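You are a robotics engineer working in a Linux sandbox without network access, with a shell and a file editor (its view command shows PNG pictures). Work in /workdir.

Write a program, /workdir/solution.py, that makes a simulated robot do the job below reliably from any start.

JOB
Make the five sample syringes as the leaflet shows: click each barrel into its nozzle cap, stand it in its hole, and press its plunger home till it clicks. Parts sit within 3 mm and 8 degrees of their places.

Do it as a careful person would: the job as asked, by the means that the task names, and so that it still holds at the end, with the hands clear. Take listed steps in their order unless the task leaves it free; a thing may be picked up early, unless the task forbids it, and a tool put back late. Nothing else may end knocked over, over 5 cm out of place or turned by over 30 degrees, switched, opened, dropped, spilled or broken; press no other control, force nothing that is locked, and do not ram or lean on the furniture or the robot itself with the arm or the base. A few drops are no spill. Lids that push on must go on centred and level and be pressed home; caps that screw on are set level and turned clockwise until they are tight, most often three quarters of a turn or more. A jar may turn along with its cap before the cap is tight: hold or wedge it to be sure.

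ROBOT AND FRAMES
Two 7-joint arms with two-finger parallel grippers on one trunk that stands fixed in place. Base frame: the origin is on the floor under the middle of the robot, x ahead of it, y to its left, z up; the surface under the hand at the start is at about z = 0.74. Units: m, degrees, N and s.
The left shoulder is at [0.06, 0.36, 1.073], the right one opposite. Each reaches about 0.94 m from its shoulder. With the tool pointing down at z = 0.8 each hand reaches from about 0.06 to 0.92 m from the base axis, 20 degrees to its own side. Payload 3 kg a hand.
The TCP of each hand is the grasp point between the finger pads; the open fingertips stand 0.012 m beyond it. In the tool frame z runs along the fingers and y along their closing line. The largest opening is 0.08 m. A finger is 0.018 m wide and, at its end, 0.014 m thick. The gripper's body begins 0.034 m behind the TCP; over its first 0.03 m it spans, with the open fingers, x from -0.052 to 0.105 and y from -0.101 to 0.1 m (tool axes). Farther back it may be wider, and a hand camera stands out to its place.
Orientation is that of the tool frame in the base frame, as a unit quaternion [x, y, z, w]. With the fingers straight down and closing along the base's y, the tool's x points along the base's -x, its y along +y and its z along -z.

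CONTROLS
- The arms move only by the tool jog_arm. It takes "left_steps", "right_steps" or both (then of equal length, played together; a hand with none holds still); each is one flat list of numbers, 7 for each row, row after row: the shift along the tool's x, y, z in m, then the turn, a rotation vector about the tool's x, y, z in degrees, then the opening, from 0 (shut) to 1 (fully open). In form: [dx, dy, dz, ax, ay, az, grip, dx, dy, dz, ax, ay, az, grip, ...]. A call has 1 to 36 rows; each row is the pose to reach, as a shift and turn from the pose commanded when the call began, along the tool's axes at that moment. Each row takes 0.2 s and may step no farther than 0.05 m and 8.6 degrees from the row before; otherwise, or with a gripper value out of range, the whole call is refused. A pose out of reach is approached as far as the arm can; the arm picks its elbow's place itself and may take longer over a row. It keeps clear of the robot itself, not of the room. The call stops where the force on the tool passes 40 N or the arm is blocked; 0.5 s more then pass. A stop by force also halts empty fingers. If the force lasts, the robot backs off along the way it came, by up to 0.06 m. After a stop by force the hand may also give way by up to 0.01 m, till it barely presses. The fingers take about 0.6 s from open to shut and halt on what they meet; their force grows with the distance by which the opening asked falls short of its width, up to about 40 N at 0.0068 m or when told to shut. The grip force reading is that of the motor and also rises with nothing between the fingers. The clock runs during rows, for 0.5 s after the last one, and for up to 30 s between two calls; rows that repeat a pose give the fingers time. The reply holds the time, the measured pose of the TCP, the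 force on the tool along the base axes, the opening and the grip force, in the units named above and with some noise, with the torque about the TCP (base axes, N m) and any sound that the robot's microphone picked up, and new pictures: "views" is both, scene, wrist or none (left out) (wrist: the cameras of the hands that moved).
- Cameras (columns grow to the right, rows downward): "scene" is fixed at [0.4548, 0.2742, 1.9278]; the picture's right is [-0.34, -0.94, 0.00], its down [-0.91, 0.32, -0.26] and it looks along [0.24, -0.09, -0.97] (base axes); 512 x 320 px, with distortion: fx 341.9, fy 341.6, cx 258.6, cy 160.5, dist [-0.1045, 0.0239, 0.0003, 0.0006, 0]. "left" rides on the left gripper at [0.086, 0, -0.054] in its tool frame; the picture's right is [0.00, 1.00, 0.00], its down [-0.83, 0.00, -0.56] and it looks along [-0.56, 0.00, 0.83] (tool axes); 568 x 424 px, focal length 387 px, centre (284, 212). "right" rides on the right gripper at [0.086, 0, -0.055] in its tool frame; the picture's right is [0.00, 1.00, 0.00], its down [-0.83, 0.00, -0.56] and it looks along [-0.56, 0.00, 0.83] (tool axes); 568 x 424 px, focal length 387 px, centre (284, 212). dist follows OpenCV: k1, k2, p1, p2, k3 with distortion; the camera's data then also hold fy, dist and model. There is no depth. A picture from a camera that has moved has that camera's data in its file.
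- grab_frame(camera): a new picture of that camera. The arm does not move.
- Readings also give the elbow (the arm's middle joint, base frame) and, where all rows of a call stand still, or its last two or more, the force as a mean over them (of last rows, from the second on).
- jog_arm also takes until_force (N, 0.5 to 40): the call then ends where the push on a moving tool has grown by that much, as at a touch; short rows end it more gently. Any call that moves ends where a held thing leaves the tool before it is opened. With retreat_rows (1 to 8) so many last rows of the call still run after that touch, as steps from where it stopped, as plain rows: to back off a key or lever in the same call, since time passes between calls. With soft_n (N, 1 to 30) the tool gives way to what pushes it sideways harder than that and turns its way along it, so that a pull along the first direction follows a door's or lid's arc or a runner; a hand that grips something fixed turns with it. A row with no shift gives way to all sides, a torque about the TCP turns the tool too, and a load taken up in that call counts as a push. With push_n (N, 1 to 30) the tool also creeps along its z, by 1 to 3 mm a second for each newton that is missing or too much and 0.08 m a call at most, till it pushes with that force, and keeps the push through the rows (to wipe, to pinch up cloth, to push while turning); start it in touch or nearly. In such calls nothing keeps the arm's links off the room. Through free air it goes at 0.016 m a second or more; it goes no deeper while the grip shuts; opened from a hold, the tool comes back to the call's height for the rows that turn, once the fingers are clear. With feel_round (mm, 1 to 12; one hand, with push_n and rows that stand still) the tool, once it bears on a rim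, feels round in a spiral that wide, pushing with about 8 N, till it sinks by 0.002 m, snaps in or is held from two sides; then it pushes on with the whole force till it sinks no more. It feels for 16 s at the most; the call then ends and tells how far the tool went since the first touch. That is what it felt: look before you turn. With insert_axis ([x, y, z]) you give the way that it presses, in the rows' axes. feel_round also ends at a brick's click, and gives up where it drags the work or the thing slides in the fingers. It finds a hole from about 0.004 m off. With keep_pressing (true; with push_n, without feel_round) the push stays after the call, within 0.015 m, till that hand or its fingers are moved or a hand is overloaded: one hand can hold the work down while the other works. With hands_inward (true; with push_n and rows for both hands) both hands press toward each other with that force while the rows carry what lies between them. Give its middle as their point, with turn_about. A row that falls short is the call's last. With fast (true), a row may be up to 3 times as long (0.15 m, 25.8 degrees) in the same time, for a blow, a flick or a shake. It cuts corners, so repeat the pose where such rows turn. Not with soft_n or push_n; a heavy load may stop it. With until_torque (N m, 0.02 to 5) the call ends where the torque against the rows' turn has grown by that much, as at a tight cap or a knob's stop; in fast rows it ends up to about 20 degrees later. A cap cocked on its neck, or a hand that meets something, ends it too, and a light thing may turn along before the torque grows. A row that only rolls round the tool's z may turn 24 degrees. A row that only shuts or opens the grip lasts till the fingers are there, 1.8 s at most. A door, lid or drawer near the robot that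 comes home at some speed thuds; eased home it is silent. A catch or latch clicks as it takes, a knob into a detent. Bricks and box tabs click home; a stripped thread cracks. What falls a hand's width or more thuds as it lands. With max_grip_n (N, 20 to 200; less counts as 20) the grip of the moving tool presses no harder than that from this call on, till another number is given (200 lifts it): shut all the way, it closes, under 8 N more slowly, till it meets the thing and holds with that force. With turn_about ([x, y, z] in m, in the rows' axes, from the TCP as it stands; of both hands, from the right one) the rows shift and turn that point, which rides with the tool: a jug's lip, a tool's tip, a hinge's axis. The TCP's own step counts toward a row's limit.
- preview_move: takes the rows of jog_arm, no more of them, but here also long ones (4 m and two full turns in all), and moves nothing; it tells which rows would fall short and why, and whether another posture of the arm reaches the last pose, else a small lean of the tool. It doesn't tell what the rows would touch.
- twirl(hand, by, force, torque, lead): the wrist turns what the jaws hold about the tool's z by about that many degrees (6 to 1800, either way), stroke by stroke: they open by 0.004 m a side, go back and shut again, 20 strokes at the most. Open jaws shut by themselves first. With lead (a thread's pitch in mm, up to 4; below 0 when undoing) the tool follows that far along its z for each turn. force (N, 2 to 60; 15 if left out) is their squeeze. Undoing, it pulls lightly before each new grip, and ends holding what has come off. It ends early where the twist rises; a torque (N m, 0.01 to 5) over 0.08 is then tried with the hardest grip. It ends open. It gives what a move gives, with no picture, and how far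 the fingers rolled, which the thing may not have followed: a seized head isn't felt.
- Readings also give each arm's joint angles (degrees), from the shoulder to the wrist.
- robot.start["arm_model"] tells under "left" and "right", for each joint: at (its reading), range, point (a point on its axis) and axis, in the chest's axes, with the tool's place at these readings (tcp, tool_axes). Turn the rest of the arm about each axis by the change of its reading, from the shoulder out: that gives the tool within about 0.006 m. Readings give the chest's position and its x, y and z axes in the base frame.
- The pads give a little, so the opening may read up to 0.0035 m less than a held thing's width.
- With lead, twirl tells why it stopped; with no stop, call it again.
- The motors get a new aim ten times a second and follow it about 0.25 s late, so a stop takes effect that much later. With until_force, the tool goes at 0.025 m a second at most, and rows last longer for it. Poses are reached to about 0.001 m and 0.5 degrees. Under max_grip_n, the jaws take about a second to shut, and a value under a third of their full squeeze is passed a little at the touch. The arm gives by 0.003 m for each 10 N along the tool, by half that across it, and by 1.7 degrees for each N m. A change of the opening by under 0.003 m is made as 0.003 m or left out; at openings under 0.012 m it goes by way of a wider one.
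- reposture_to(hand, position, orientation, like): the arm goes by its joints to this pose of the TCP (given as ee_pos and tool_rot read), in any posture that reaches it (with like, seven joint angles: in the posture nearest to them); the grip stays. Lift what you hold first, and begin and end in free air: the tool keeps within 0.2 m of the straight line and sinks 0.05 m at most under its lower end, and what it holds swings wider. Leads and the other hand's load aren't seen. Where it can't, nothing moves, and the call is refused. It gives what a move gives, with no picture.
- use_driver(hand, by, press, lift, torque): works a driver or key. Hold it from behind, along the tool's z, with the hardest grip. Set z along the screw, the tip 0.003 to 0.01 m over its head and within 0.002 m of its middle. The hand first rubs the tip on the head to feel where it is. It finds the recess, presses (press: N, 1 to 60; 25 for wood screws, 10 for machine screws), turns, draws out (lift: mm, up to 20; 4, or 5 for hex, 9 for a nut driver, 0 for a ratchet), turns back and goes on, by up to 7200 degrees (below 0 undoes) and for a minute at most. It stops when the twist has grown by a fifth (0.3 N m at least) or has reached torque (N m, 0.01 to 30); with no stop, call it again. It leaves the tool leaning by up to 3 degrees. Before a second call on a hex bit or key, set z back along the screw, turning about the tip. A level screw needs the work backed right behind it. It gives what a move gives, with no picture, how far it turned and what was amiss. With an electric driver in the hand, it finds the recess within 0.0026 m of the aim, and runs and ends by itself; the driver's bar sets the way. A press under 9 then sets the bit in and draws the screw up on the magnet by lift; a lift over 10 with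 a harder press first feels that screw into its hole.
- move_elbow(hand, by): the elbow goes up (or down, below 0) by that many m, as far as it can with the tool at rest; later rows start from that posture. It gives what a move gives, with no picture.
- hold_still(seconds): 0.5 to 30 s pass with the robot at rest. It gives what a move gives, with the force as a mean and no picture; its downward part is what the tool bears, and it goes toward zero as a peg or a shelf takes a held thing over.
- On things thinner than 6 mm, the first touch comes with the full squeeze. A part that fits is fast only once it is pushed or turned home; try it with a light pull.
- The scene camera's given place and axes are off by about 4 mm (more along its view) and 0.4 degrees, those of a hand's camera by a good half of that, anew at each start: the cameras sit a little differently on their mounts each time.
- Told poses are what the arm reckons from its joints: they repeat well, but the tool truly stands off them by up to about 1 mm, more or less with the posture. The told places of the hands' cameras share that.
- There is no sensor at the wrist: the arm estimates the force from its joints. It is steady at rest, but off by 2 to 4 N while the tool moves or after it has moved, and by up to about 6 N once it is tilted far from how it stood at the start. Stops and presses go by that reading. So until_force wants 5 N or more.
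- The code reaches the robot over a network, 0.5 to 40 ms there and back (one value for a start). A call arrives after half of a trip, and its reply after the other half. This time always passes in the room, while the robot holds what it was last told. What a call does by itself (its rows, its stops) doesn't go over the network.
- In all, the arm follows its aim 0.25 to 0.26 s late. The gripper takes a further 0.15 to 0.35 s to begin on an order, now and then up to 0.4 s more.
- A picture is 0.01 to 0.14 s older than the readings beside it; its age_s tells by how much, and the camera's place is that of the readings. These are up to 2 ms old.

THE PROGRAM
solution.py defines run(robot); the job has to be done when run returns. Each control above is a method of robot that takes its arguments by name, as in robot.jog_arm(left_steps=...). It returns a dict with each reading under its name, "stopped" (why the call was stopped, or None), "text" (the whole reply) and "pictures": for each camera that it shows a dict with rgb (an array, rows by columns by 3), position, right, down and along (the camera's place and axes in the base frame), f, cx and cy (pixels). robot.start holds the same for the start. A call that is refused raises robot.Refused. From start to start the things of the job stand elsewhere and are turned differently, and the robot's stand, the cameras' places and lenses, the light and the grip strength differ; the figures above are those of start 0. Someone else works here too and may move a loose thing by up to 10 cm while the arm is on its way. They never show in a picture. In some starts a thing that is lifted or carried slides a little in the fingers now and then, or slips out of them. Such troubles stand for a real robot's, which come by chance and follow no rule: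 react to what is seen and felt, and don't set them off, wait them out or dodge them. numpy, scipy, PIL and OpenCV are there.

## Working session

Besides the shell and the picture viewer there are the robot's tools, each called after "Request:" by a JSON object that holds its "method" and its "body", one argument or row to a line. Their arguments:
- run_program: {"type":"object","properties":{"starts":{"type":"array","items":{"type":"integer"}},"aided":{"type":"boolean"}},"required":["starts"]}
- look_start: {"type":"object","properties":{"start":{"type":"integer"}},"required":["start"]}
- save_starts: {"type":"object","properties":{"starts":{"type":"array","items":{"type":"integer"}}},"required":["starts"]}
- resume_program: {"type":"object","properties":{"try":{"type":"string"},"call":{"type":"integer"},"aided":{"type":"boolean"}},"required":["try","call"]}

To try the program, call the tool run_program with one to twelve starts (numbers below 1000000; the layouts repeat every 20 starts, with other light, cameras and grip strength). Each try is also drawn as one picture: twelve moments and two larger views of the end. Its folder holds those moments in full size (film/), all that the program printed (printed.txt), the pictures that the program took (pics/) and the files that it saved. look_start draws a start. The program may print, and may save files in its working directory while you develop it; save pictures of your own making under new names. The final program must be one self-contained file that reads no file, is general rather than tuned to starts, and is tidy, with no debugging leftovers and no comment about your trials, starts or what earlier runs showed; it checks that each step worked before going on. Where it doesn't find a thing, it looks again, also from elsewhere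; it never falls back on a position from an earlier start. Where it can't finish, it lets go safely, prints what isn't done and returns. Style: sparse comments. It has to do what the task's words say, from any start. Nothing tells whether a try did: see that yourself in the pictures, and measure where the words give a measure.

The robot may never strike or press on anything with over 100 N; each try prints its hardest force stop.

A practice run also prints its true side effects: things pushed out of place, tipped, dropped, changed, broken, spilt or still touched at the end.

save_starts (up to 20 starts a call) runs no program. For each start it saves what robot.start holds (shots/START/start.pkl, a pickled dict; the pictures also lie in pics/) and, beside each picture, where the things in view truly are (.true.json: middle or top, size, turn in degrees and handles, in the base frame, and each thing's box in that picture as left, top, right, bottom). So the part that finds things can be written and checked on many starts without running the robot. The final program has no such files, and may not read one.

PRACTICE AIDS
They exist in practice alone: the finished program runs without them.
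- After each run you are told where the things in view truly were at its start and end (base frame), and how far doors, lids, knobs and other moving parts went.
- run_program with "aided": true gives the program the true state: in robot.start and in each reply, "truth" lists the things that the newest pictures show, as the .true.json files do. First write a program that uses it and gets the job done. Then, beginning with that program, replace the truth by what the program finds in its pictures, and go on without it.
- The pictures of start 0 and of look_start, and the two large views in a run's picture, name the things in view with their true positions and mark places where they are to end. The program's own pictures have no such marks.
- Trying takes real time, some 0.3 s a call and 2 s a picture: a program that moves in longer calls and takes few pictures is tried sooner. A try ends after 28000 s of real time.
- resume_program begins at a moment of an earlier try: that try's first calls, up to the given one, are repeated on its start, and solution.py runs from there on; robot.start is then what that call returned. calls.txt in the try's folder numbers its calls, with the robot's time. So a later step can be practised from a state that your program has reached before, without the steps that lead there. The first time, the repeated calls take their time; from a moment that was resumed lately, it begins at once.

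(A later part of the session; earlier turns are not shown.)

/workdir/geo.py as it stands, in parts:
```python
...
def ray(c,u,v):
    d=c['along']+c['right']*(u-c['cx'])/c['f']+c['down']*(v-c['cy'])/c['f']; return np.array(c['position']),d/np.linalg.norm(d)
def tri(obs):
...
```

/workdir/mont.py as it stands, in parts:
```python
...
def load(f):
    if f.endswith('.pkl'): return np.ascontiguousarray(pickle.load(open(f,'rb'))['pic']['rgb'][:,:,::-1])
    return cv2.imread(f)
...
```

View /workdir/view/m.png

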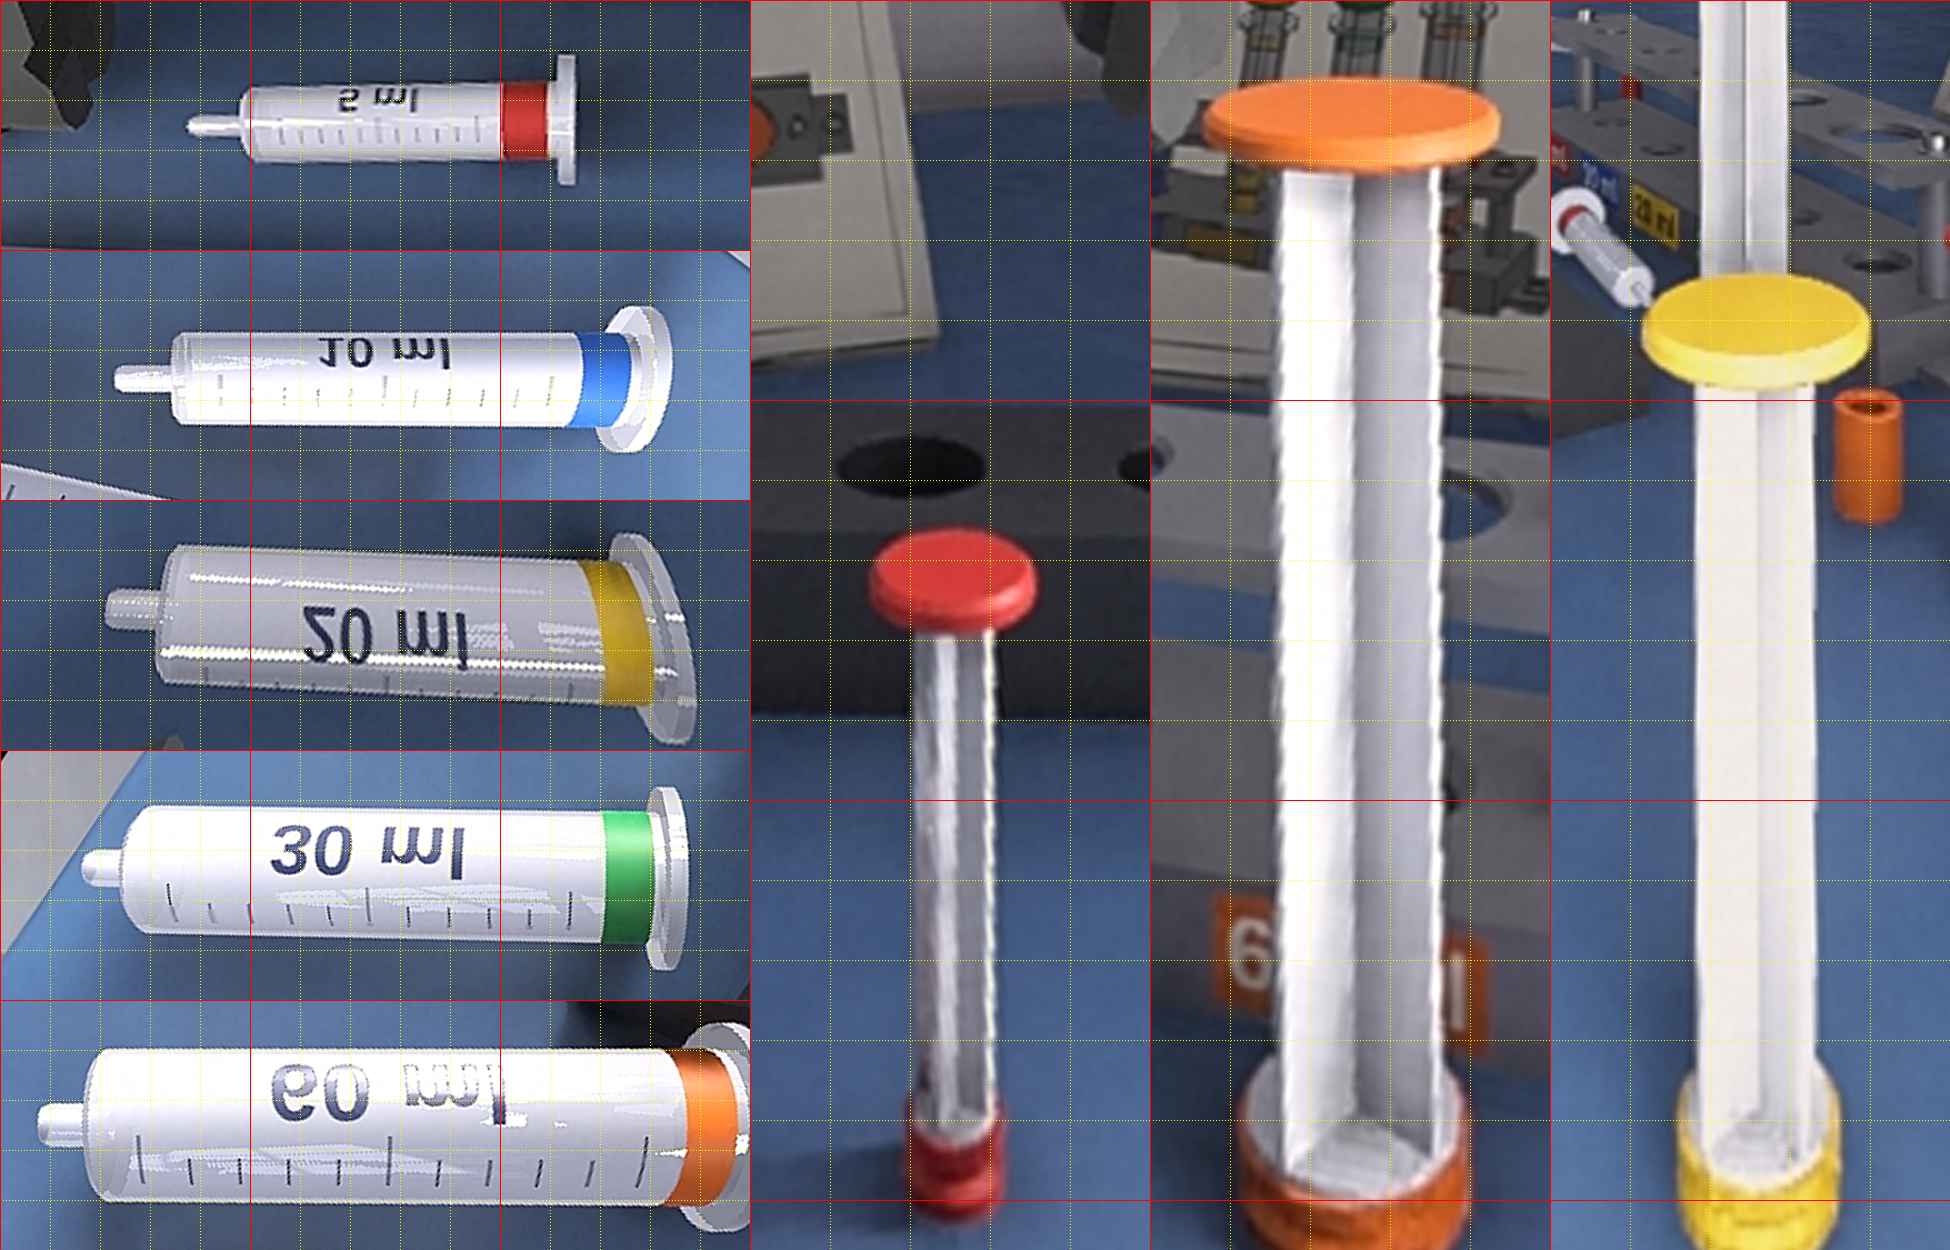

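```bash
cd /workdir; mkdir -p src; cat > src/a_model.py <<'E'
"""Assembles five sample syringes with two arms, guided by the hand cameras."""
import copy
import itertools

import cv2
import numpy as np
from scipy.spatial import cKDTree
from scipy.spatial.transform import Rotation

MM = 1e-3
TABLE_Z = 0.74
UP = np.array([0.0, 0.0, 1.0])
HANDS = ("left", "right")
SIZES = ("5 ml", "10 ml", "20 ml", "30 ml", "60 ml")

# Surfaces: the five size colours come first. Each has a tint (RGB over its largest channel) and a brightness.
WHITE, GREY, DARK, HOLE, TABLE, PAPER, ROBOT = range(5, 12)
LOOKS = np.array([[1, .30, .31, .62], [.22, .47, 1, .65], [1, .83, .27, .75], [.35, 1, .58, .5], [1, .5, .22, .75],
                  [.93, .94, 1, .92], [.92, .92, 1, .5], [.88, .9, 1, .32], [.88, .9, 1, .08], [.54, .72, 1, .5],
                  [1, 1, .95, .5], [.95, .95, 1, .6]])

BARREL_L = np.array([78, 104, 110, 118, 136]) * MM
BODY_R = np.array([7.25, 8.75, 10.75, 12.5, 15]) * MM
FLANGE_R = np.array([12, 13.5, 15.5, 17.5, 20]) * MM
NOZZLE_R = np.array([2, 2.5, 3, 3.5, 4]) * MM
NOZZLE_L = 11 * MM
CAP_R = np.array([6, 6.5, 7.2, 7.8, 8.4]) * MM
CAP_L = 26 * MM
PLUNGER_L = BARREL_L + 1 * MM
PISTON_R = np.array([6, 7.5, 9.5, 11.2, 13.7]) * MM
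DISC_R = np.array([10.5, 12, 14, 16, 18.5]) * MM
PITCH = 53.8 * MM
RACK_H = 60 * MM


def unit(v):
    v = np.asarray(v, float)
    return v / np.maximum(np.linalg.norm(v, axis=-1, keepdims=True), 1e-12)


def turn(rotvec):
    return Rotation.from_rotvec(rotvec).as_matrix()


def about(axis, degrees):
    return turn(np.asarray(axis, float) * np.radians(degrees))


def heading(degrees):
    return np.array([np.cos(np.radians(degrees)), np.sin(np.radians(degrees)), 0.0])


def frame(z, x=None):
    z = unit(z)
    if x is None:
        x = np.eye(3)[np.argmin(abs(z))]
    x = unit(x - z * (z @ x))
    return np.column_stack([x, np.cross(z, x), z])


def pose(position=(0, 0, 0), rotation=None):
    T = np.eye(4)
    T[:3, 3] = position
    if rotation is not None:
        T[:3, :3] = rotation
    return T


def apply(T, points):
    return np.asarray(points) @ T[:3, :3].T + T[:3, 3]


def local(T, points):
    return (np.asarray(points) - T[:3, 3]) @ T[:3, :3]


def shifted(T, shift):
    T = np.array(T)
    T[..., :3, 3] += shift
    return T


def box(low, high, surface=ROBOT):
    low, high = np.array(low) * MM, np.array(high) * MM
    return (low + high) / 2, (high - low) / 2, surface


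class Thing:
    """A rigid body of rods along its z (z0, z1, radius, surface), boxes and holes (x, y, z, radius)."""

    def __init__(self, kind, size=None, rods=(), boxes=(), holes=()):
        self.kind, self.size = kind, size
        self.rods, self.boxes, self.holes = list(rods), list(boxes), list(holes)
        self.T = None
        self.hand = None

    def __str__(self):
        return self.kind if self.size is None else f"{SIZES[self.size]} {self.kind}"

    def at(self, T):
        other = copy.copy(self)
        other.T, other.hand = T, None
        return other

    def world(self, tools):
        return tools[self.hand] @ self.T if self.hand else self.T


def make_barrel(i):
    top, r = BARREL_L[i], BODY_R[i]
    return Thing("barrel", i, rods=[(0, NOZZLE_L, NOZZLE_R[i], WHITE), (NOZZLE_L, top - 14.5 * MM, r, WHITE),
                                    (top - 14.5 * MM, top - 5.5 * MM, r, i), (top - 5.5 * MM, top - 3 * MM, r, WHITE),
                                    (top - 3 * MM, top, FLANGE_R[i], WHITE)])


def make_cap(i):
    return Thing("cap", i, rods=[(0, CAP_L, CAP_R[i], i)], holes=[(0, 0, CAP_L - 0.5 * MM, NOZZLE_R[i] + 0.3 * MM)])


def make_plunger(i):
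    top = PLUNGER_L[i]
    return Thing("plunger", i, rods=[(0, 8 * MM, PISTON_R[i], i), (8 * MM, top - 4 * MM, 0.82 * PISTON_R[i], WHITE),
                                     (top - 4 * MM, top, DISC_R[i], i)])


def make_rack():
    labels = [box((-30.2, (2 - i) * PITCH / MM - 21, 2), (-29, (2 - i) * PITCH / MM + 21, 16), i) for i in range(5)]
    return Thing("rack", boxes=[box((-30, -149.5, 0), (30, 149.5, 18), GREY), box((-25, -149.5, 56), (25, 149.5, 60), GREY),
                                box((-16, -170, 0), (16, 170, 4), GREY)] + labels)


def make_holder(kind, length, width, height, radii):
    return Thing(kind, boxes=[box((-width / 2, -length / 2, 0), (width / 2, length / 2, height), DARK)],
                 holes=[(0, (k - 2) * PITCH, (height - 0.5) * MM, r) for k, r in enumerate(radii)])
E
cat > src/b_vision.py <<'E'


def features(rgb):
    top = np.maximum(rgb.max(-1, keepdims=True), 1.0)
    return np.concatenate([(rgb + 6) / (top + 6), 0.45 * np.log((top + 6) / 255)], -1)


NOMINAL = np.column_stack([LOOKS[:, :3], 0.45 * np.log(LOOKS[:, 3])])


class View:
    """A hand camera's picture with the tool poses at its time; `mounts` holds the cameras' corrections."""

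    def __init__(self, hand, picture, tools, widths, mounts):
        self.hand, self.tools, self.widths, self.mounts = hand, tools, widths, mounts
        self.rgb = np.ascontiguousarray(picture["rgb"])
        self.f = picture["f"]
        self.centre = np.array([picture["cx"], picture["cy"]]) - 0.5
        axes = Rotation.from_matrix(np.column_stack([picture[k] for k in ("right", "down", "along")]))
        self.told = pose(picture["position"], axes.as_matrix())
        self.offset = np.zeros(3)

    @property
    def T(self):
        return shifted(self.told @ self.mounts[self.hand], self.offset)

    @property
    def eye(self):
        return self.T[:3, 3]

    def project(self, points):
        q = local(self.T, points)
        return q[..., :2] / np.maximum(q[..., 2:], 1e-3) * self.f + self.centre

    def rays(self, uv):
        q = (np.asarray(uv, float) - self.centre) / self.f
        return unit(np.concatenate([q, np.ones_like(q[..., :1])], -1) @ self.T[:3, :3].T)

    def shows(self, uv, border=4):
        """Tells which pixels lie in the picture and clear of the camera's own fingers."""
        rows, columns = self.rgb.shape[:2]
        u, v = uv[..., 0], uv[..., 1]
        gap = self.widths[self.hand] / 2
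        inner = (gap - 2.5 * MM) * self.f / 0.108 - border
        outer = (gap + 18 * MM) * self.f / 0.098 + border + 1.1 * np.maximum(v - 320, 0)
        aside = abs(u - self.centre[0])
        fingers = (v > 302 - border) & (aside > inner) & (aside < outer)
        return (u > border) & (u < columns - 1 - border) & (v > border) & (v < rows - 1 - border) & ~fingers


def sample(image, uv):
    flat = np.asarray(uv, np.float32).reshape(-1, 1, 2)
    parts = [cv2.remap(image, flat[k:k + 30000], None, cv2.INTER_LINEAR, borderMode=cv2.BORDER_REPLICATE)
             for k in range(0, len(flat), 30000)]
    return np.concatenate(parts).reshape(uv.shape[:-1] + image.shape[2:])


def cast(things, tools, eye, rays):
    """Returns, for each ray, the distance, the index of the thing (-1: the table) and the surface it meets."""
    reach = np.where(rays[:, 2] < -1e-3, (TABLE_Z - 4 * MM - eye[2]) / np.minimum(rays[:, 2], -1e-3), 9.0)
    owner, surface = np.full(len(rays), -1), np.full(len(rays), TABLE)
    for k, thing in enumerate(things):
        T = thing.world(tools)
        o, d = local(T, eye), rays @ T[:3, :3]
        d = np.where(abs(d) < 1e-9, 1e-9, d)
        spans = []
        if thing.rods:
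            a, b = (d[:, :2] ** 2).sum(1), d[:, :2] @ o[:2]
        for z0, z1, r, s in thing.rods:
            square = b * b - a * (o[:2] @ o[:2] - r * r)
            if square.max(initial=-1) > 0:
                root = np.where(square > 0, np.sqrt(abs(square)), -1)
                t0, t1 = (z0 - o[2]) / d[:, 2], (z1 - o[2]) / d[:, 2]
                spans.append((np.maximum((-b - root) / a, np.minimum(t0, t1)),
                              np.minimum((root - b) / a, np.maximum(t0, t1)), s))
        for centre, half, s in thing.boxes:
            middle, extent = (centre - o) / d, half / abs(d)
            spans.append(((middle - extent).max(1), (middle + extent).min(1), s))
        for enter, leave, s in spans:
            hit = (enter < leave) & (enter > 0) & (enter < reach)
            reach[hit], owner[hit], surface[hit] = enter[hit], k, s
    return reach, owner, surface


def outline(thing, eye, step):
    """Points on the thing's edges and silhouette as seen from `eye` (all in its frame): point, tangent, tag."""
    rows = []

    def add(points, tangents, tag):
        rows.append(np.column_stack([points, np.broadcast_to(tangents, points.shape), np.full(len(points), tag)]))

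    def line(a, b, tag, inset, spacing):
        length = np.linalg.norm(b - a)
        t = np.linspace(inset, length - inset, max(1, int(length / spacing))) / length
        add(a + t[:, None] * (b - a), unit(b - a), tag)

    def circle(centre, r, tag):
        a = np.linspace(0, 2 * np.pi, max(10, int(2 * np.pi * r / step)), endpoint=False)
        radial = np.column_stack([np.cos(a), np.sin(a), 0 * a])
        add(centre + r * radial, np.cross(UP, radial), tag)

    away, bearing = np.hypot(*eye[:2]), np.degrees(np.arctan2(eye[1], eye[0]))
    for k, (z0, z1, r, s) in enumerate(thing.rods):
        if thing.kind == "plunger" and s == WHITE:
            continue
        circle(UP * z0, r, 10 * k)
        circle(UP * z1, r, 10 * k + 1)
        if away > r and z1 - z0 > 2.8 * MM:
            for side in (1, -1):
                radial = r * heading(bearing + side * np.degrees(np.arccos(r / away)))
                line(radial + UP * z0, radial + UP * z1, 10 * k + 2, 1.3 * MM, step)
    for k, (centre, half, _) in enumerate(thing.boxes):
        for axis, a, b in itertools.product(range(3), (1, -1), (1, -1)):
            if half[axis] > 2.5 * MM:
                line(centre + half * np.roll([-1, a, b], axis), centre + half * np.roll([1, a, b], axis), 100 + k,
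                     1.5 * MM, step * (3 if half[axis] > 0.05 else 1))
    for k, (x, y, z, r) in enumerate(thing.holes):
        if eye[2] > z + 0.3 * np.hypot(eye[0] - x, eye[1] - y):
            circle(np.array([x, y, z]), r, -1 - k)
    rows = np.vstack(rows)
    return rows[:, :3], rows[:, 3:6], rows[:, 6].astype(int)


def match_edges(view, thing, others, reach):
    """Finds the thing's visible edges within `reach` pixels of where its pose puts them."""
    T, eye = thing.world(view.tools), view.eye
    distance = max(np.linalg.norm(T[:3, 3] - eye), 0.1)
    own, tangents, tags = outline(thing, local(T, eye), 3.5 * distance / view.f)
    points = apply(T, own)
    uv = view.project(points)
    keep = view.shows(uv, reach + 2)
    if not keep.any():
        return None
    own, points, tangents, tags, uv = own[keep], points[keep], tangents[keep] @ T[:3, :3].T, tags[keep], uv[keep]
    along = unit(view.project(points + 1e-4 * tangents) - uv)
    normal = along[:, ::-1] * [1, -1]
    scene = [thing] + [o for o in others if o is not thing]
    depth, owner, surface = (x.reshape(4, -1) for x in cast(
        scene, view.tools, eye, view.rays(np.vstack([uv + t * normal for t in (-0.5, 0.5, -2, 2)]))))
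    span = np.linalg.norm(points - eye, axis=1)
    hidden = (depth[:2] < span - np.where(owner[:2] == 0, 0.02, 0.002)).any(0) | (depth[:2] < span - 0.003).all(0)
    for k in np.unique(tags[tags < 0]):
        rim = tags == k
        inward = ((view.project(apply(T, thing.holes[-1 - k][:3])) - uv[rim]) * normal[rim]).sum(1) > 0
        for side in (0, 2):
            surface[side + inward, np.flatnonzero(rim)] = HOLE
    contrast = NOMINAL[surface[1]] - NOMINAL[surface[0]]
    contrast[tags < 0, :3] = 0
    keep = (~hidden & (owner[:2] == 0).any(0) & (np.linalg.norm(contrast, axis=1) > 0.15)
            & (surface[:2] == surface[2:]).all(0) & (surface != ROBOT).all(0))
    if not keep.any():
        return None
    own, tags, uv, along, normal, contrast = (x[keep] for x in (own, tags, uv, along, normal, contrast))
    surface = surface[:2, keep]

    t = np.arange(-2 * int(reach) - 6, 2 * int(reach) + 7) / 2
    grid = uv[:, None, None] + t[:, None, None] * normal[:, None, None] + np.array([-1, 0, 1])[:, None] * along[:, None, None]
    rgb = sample(view.rgb.astype(np.float32), grid).mean(2)
    look = features(rgb)
    before, after = (look[:, 1:-11] + look[:, 3:-9]) / 2, (look[:, 9:-3] + look[:, 11:-1]) / 2
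    strength = np.einsum("ntk,nk->nt", look[:, 8:-4] - look[:, 4:-8] + after - before, unit(contrast)) / 2
    stray = sum(((side[..., :3] - NOMINAL[s, None, :3]) ** 2).sum(-1) * (s <= WHITE)[:, None]
                for side, s in zip((before, after), surface))
    merit = strength * np.exp(-stray / 0.5) * np.exp(-0.35 * (t[6:-6] / reach) ** 2)
    rows, best = np.arange(len(uv)), merit.argmax(1)
    found = (merit[rows, best] > 0.07) & (best > 0) & (best < merit.shape[1] - 1)
    near = rgb[rows[:, None], best[:, None] + np.arange(13)]
    level = np.einsum("ntk,nk->nt", near, unit(near[:, 9:12].mean(1) - near[:, 1:4].mean(1)))
    slope = level[:, 2:] - level[:, :-2]
    peak = 2 + slope[:, 2:-2].argmax(1)
    weight = np.maximum(slope - 0.4 * slope[rows, peak, None], 0) * (abs(np.arange(11) - peak[:, None]) <= 3) + 1e-9
    shift = t[6 + best] + ((weight * np.arange(11)).sum(1) / weight.sum(1) - 5) / 2
    bright = np.clip((near[:, 9:12].mean((1, 2)) - near[:, 1:4].mean((1, 2))) / 100, -1, 1)
    return dict(own=own[found], normal=normal[found], uv=(uv + shift[:, None] * normal)[found], tags=tags[found],
                weight=np.minimum(merit[rows, best] / 0.25, 1)[found], bright=bright[found], expected=len(uv))


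def fit(free, views, others=(), reaches=(6, 3, 2), mounts=None, drift=0.0):
    """Fits poses to the edges in the views.

    `free` maps each thing to the spread allowed for its shift and turn along the base axes (the tool's if it is
    held); `mounts` does so for the cameras, and `drift` lets each view shift. Returns, for each thing, the share
    of its expected edge that was met in each view, and how much was expected.
    """
    things = list(free)
    hands = sorted({v.hand for v in views}) if mounts is not None else []
    first_view = 6 * len(things) + 6 * len(hands)
    spread = np.concatenate([free[t] for t in things] + [mounts] * len(hands) + [[drift] * 3 + [0.3]] * len(views)) + 1e-7
    total = np.zeros(len(spread))
    for reach in reaches:
        matches = [(i, j, match_edges(v, t, others, reach)) for i, t in enumerate(things) for j, v in enumerate(views)]
        matches = [m for m in matches if m[2]]
        for scale in (reach / 2, reach / 3, reach / 4, reach / 4):
            H, g = np.diag(spread ** -2.0), total / spread ** 2
            for i, j, m in matches:
                thing, view = things[i], views[j]
                T, C = thing.world(view.tools), view.T
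                points = apply(T, m["own"])
                q = local(C, points)
                at = first_view + 4 * j
                m["miss"] = ((view.project(points) - m["uv"]) * m["normal"]).sum(1) + total[at + 3] * m["bright"]
                pull = view.f / q[:, 2:] * np.column_stack([m["normal"], -(m["normal"] * q[:, :2]).sum(1) / q[:, 2]])
                push = pull @ C[:3, :3].T
                m["push"] = push @ T[:3, :3]
                axes = view.tools[thing.hand][:3, :3] if thing.hand else np.eye(3)
                J = [push @ axes, np.cross(points - apply(T, middle(thing)), push) @ axes, -push, m["bright"]]
                index = [*range(6 * i, 6 * i + 6), *range(at, at + 4)]
                if hands:
                    J += [-pull, -np.cross(q, pull)]
                    start = 6 * (len(things) + hands.index(view.hand))
                    index += range(start, start + 6)
                J = np.column_stack(J)
                w = m["weight"] / (1 + (m["miss"] / scale) ** 2) ** 2 / 0.8 ** 2
                H[np.ix_(index, index)] += J.T @ (J * w[:, None])
                g[index] += J.T @ (w * m["miss"])
            step = -spread * np.linalg.solve(H * np.outer(spread, spread), g * spread)
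            total += step
            for thing, s in zip(things, step[:6 * len(things)].reshape(-1, 6)):
                pivot = apply(thing.T, middle(thing))
                thing.T = pose(pivot + s[:3], turn(s[3:])) @ shifted(thing.T, -pivot)
            for hand, s in zip(hands, step[6 * len(things):first_view].reshape(-1, 6)):
                views[0].mounts[hand] = views[0].mounts[hand] @ pose(s[:3], turn(s[3:]))
            for view, s in zip(views, step[first_view:].reshape(-1, 4)):
                view.offset = view.offset + s[:3]
    met = {t: np.zeros((2, len(views))) for t in things}
    for i, j, m in matches:
        met[things[i]][:, j] = (abs(m["miss"]) < 1).sum(), m["expected"]
    fit.matches = matches
    return met


def middle(thing):
    return UP * (thing.rods[0][0] + thing.rods[-1][1]) / 2 if thing.rods else np.zeros(3)
E
cat > dev.py <<'E'
import glob,pickle,time
for _f in sorted(glob.glob('/workdir/src/*.py')): exec(compile(open(_f).read(),_f,'exec'))
np.set_printoptions(precision=4,suppress=True,linewidth=170)
def loadview(f,mounts,hand=None):
    d=pickle.load(open(f,'rb')); l=d['last']
    tools={h:pose(l[h+'_ee_pos'],Rotation.from_quat(l[h+'_tool_rot']).as_matrix()) for h in HANDS}
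    hand=min(HANDS,key=lambda h:np.linalg.norm(apply(tools[h],[.086,0,-.054])-d['pic']['position']))
    v=View(hand,d['pic'],tools,{h:l[h+'_width'] for h in HANDS},mounts); v.truth=d.get('truth'); v.name=f.split('/')[-1]
    return v
def draw(view,things,others=(),S=2,reach=2,crop=None):
    im=cv2.resize(view.rgb[:,:,::-1],None,fx=S,fy=S,interpolation=cv2.INTER_CUBIC)
    for t in things:
        m=match_edges(view,t,others,reach)
        if not m: continue
        P=view.project(apply(t.world(view.tools),m['own']))
        for a,b in zip(P,m['uv']):
            cv2.circle(im,tuple(((b+.5)*S).astype(int)),1,(0,255,0) if np.linalg.norm(a-b)<1 else (255,0,255),-1)
            cv2.circle(im,tuple(((a+.5)*S).astype(int)),0,(0,0,255),-1)
    return im
def grid(ims,cols,out):
    H=max(i.shape[0] for i in ims);W=max(i.shape[1] for i in ims)
    ims=[cv2.copyMakeBorder(i,0,H-i.shape[0],0,W-i.shape[1],0) for i in ims]
    while len(ims)%cols: ims.append(ims[0]*0)
    cv2.imwrite('/workdir/view/'+out,np.vstack([np.hstack(ims[i:i+cols]) for i in range(0,len(ims),cols)]))
E
cat > meas.py <<'E'
from dev import *
mounts={h:np.eye(4) for h in HANDS}
V=[loadview(f'runs/004_start0/L{i}.pkl',mounts) for i in range(18)]+[loadview(f'runs/004_start0/R{i}.pkl',mounts) for i in range(13)]
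V+=[loadview(f'runs/003_start0/a{i}.pkl',mounts) for i in range(3,9)]
rack=make_rack(); rack.T=pose([.78,.1,.74])
ch=make_holder('cap holder',260,70,18,CAP_R[[1,4,0,2,3]]+.0005); ch.T=pose([.65,.1,.74])
bh=make_holder('barrel holder',270,60,36,BODY_R[[2,0,4,3,1]]+.0005); bh.T=pose([.73,.435,.74])
ph=make_holder('plunger holder',270,60,34,PISTON_R[[1,3,4,0,2]]+.0005); ph.T=pose([.846,-.171,.74],about(UP,-18))
TH=[rack,ch,bh,ph]
for i,p in enumerate([(.841,.318),(.879,.041),(.592,.132),(.668,.371),(.71,-.102)]):
    t=make_cap(i);t.T=pose([*p,.74]);TH.append(t)
for i,p in enumerate([(.715,-.141,.74),(.812,-.274,.748),(.606,-.224,.74),(.793,-.363,.74),(.724,-.016,.74)]):
    t=make_plunger(i);t.T=pose(p);TH.append(t)
for i,(c,a) in enumerate([([.716,.069,.749],87),([.653,.678,.751],144),([.865,.469,.753],-68),([.62,.473,.755],-34),([.672,.616,.757],-24)]):
    t=make_barrel(i);d=unit(heading(a)+UP*.005/(BARREL_L[i]-.014));t.T=pose(np.array(c)-d*BARREL_L[i]/2,frame(d));TH.append(t)
def fr(s): return {t:[s,s,.002,.02,.02,.02] if t.kind=='barrel' else [s,s,0,0,0,.01] for t in TH}
t0=time.time()
fit(fr(.0005),V,TH,(10,5),mounts=[.003]*3+[.005]*3)
met=fit(fr(.003),V,TH,(3,2),mounts=[.003]*3+[.005]*3,drift=.0004)
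print(time.time()-t0)
for h in HANDS: print(h,mounts[h][:3,3]*1e3,Rotation.from_matrix(mounts[h][:3,:3]).as_rotvec(degrees=True))
O=np.array([v.offset for v in V])*1e3
print('offs',O[:18].mean(0),O[:18].std(0),O[18:31].mean(0),O[18:31].std(0),abs(O).max(0))
for i,t in enumerate(TH):
    M=[m for a,j,m in fit.matches if a==i]
    own,push,miss,tags,w=(np.concatenate([m[k] for m in M]) for k in('own','push','miss','tags','weight'))
    print(t,apply(t.T,middle(t)),'%.2f'%(met[t][0].sum()/met[t][1].sum()),'mad %.2f'%np.median(abs(miss)))
    cols=[];nm=[];cur=[]
    rad=(unit(own*[1,1,0])*push).sum(1)
    for k,r in enumerate(t.rods):
        cols+=[push[:,2]*(tags==10*k),push[:,2]*(tags==10*k+1),rad*(tags//10==k)];nm+=[f'| z0','z1','r'];cur+=list(r[:3])
    for k,(c,h,s) in enumerate(t.boxes):
        for a in range(3):
            for sg in(-1,1):
                if k>2 and a==0: continue
                cols.append(push[:,a]*(tags==100+k)*(abs(own[:,a]-c[a]-sg*h[a])<1e-6));nm.append(('| ' if sg<0 and a==(k>2) else '')+'xyz'[a]);cur.append(c[a]+sg*h[a])
    for k,hh in enumerate(t.holes):
        s=tags==-1-k
        cols+=[push[:,1]*s,push[:,2]*s,(unit((own-hh[:3])*[1,1,0])*push).sum(1)*s];nm+=['| hy','hz','hr'];cur+=list(hh[1:])
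    J=np.array(cols).T; x=np.zeros(len(cur))
    for it in range(8):
        ww=w/(1+((miss+J@x)/.7)**2); H=J.T@(J*ww[:,None])+np.eye(len(x))/.002**2
        x=-np.linalg.solve(H,J.T@(ww*miss))
    sd=np.sqrt(np.diag(np.linalg.inv(H)))
    print('     ',' '.join(f'{n} {1e3*(c+d):.2f}' if e<.0005 else n+' -' for n,c,d,e in zip(nm,cur,x,sd)))
grid([draw(V[k],TH,TH,1.6) for k in (5,12,23,25)],2,'m.png')
E
python3 meas.py
```

```text
5.893776178359985
left [ 1.1895  2.249  -0.8721] [0.073  0.0858 0.4978]
right [-0.4799 -0.9781 -0.1027] [-0.1924  0.0884  0.1082]
offs [ 0.0149  0.0536 -0.0125] [0.213  0.3001 0.3496] [-0.0065 -0.1001 -0.033 ] [0.3026 0.1746 0.1043] [0.5853 0.5549 0.9507]
rack [0.7811 0.0993 0.74  ] 0.47 mad 0.81
      | x -30.51 x 28.98 y -149.83 y 149.83 z 0.01 z 20.05 | x -24.81 x 23.59 y -149.91 y 149.96 z 57.77 z 63.18 | x -15.56 x 14.67 y -169.91 y 169.68 z 0.65 z 4.43 | y 88.35 y 128.50 z 1.67 z 16.99 | y 34.41 y 74.39 z 1.77 z 16.98 | y -20.08 y 20.34 z 0.86 z 16.59 | y -74.24 y -33.44 z 1.37 z 17.18 | y -127.22 y -87.56 z 0.44 z 16.79
cap holder [0.6503 0.0993 0.74  ] 0.92 mad 0.19
      | x -34.94 x 35.00 y -129.82 y 129.96 z -0.08 z 18.17 | hy -108.06 hz 17.21 hr 7.14 | hy -54.05 hz 17.24 hr 8.91 | hy -0.14 hz 17.31 hr 6.54 | hy 53.74 hz 17.37 hr 7.73 | hy 107.78 hz 17.13 hr 8.32
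barrel holder [0.7302 0.4342 0.74  ] 0.80 mad 0.28
      | x -30.05 x 29.97 y -135.01 y 134.92 z 0.09 z 36.07 | hy -108.02 hz 35.19 hr 11.79 | hy -53.99 hz 35.35 hr 7.89 | hy -0.19 hz 35.21 hr 16.14 | hy 53.58 hz 35.20 hr 13.73 | hy 107.80 hz 34.95 hr 9.81
plunger holder [ 0.8463 -0.1715  0.74  ] 0.85 mad 0.22
      | x -30.02 x 30.03 y -134.98 y 134.99 z 0.09 z 33.93 | hy -108.06 hz 33.63 hr 9.21 | hy -54.00 hz 33.08 hr 12.52 | hy -0.11 hz 33.17 hr 15.01 | hy 53.74 hz 33.09 hr 6.79 | hy 107.87 hz 33.07 hr 10.78
5 ml cap [0.8414 0.317  0.753 ] 0.82 mad 0.35
      | z0 1.03 z1 25.75 r 5.93 | hy 0.12 hz 24.70 hr 2.10
10 ml cap [0.8785 0.0401 0.753 ] 0.90 mad 0.28
      | z0 1.43 z1 26.13 r 6.35 | hy 0.03 hz 24.97 hr 2.62
20 ml cap [0.592  0.1311 0.753 ] 0.88 mad 0.24
      | z0 1.52 z1 25.80 r 7.14 | hy -0.01 hz 24.79 hr 3.40
30 ml cap [0.6684 0.3702 0.753 ] 0.72 mad 0.42
      | z0 1.47 z1 26.05 r 7.65 | hy -0.02 hz 25.09 hr 4.07
60 ml cap [ 0.71   -0.1022  0.753 ] 0.86 mad 0.27
      | z0 1.51 z1 25.91 r 8.32 | hy -0.08 hz 24.92 hr 4.47
5 ml plunger [ 0.7154 -0.1418  0.7795] 0.61 mad 0.76
      | z0 1.59 z1 - r 6.08 | z0 - z1 - r - | z0 75.46 z1 78.22 r 10.12
10 ml plunger [ 0.8123 -0.2741  0.8005] 0.64 mad 0.57
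      | z0 - z1 - r - | z0 - z1 - r - | z0 101.16 z1 103.90 r 11.83
20 ml plunger [ 0.6064 -0.2248  0.7955] 0.68 mad 0.64
      | z0 1.44 z1 - r 10.03 | z0 - z1 - r - | z0 107.18 z1 110.28 r 13.98
30 ml plunger [ 0.7931 -0.3637  0.7995] 0.61 mad 0.47
      | z0 0.89 z1 - r 11.66 | z0 - z1 - r - | z0 115.17 z1 117.66 r 15.89
60 ml plunger [ 0.7244 -0.0167  0.8085] 0.58 mad 0.67
      | z0 1.46 z1 - r 14.33 | z0 - z1 - r - | z0 133.15 z1 136.02 r 18.34
5 ml barrel [0.7158 0.0688 0.7494] 0.90 mad 0.26
      | z0 0.17 z1 - r 1.76 | z0 12.38 z1 63.70 r 7.27 | z0 63.71 z1 72.56 r 7.30 | z0 72.56 z1 74.34 r 7.28 | z0 74.62 z1 77.67 r 12.27
10 ml barrel [0.6534 0.6763 0.7507] 0.75 mad 0.20
      | z0 0.44 z1 - r 2.26 | z0 12.44 z1 89.45 r 8.74 | z0 89.39 z1 98.76 r 8.97 | z0 98.73 z1 - r 9.06 | z0 100.63 z1 103.39 r 13.56
20 ml barrel [0.8642 0.4672 0.7536] 0.83 mad 0.37
      | z0 0.41 z1 - r 2.82 | z0 12.14 z1 95.43 r 10.88 | z0 95.42 z1 104.63 r 11.00 | z0 104.66 z1 - r 10.88 | z0 106.65 z1 109.27 r 15.80
30 ml barrel [0.6199 0.4719 0.7561] 0.70 mad 0.41
      | z0 0.01 z1 - r 3.41 | z0 12.01 z1 103.49 r 12.60 | z0 103.44 z1 112.57 r 12.81 | z0 112.51 z1 - r 12.93 | z0 114.66 z1 117.39 r 17.64
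60 ml barrel [0.673  0.6147 0.7574] 0.80 mad 0.22
      | z0 0.45 z1 - r 4.03 | z0 12.18 z1 121.38 r 15.07 | z0 121.18 z1 130.42 r 15.39 | z0 130.30 z1 - r 15.55 | z0 132.45 z1 135.20 r 20.05
```

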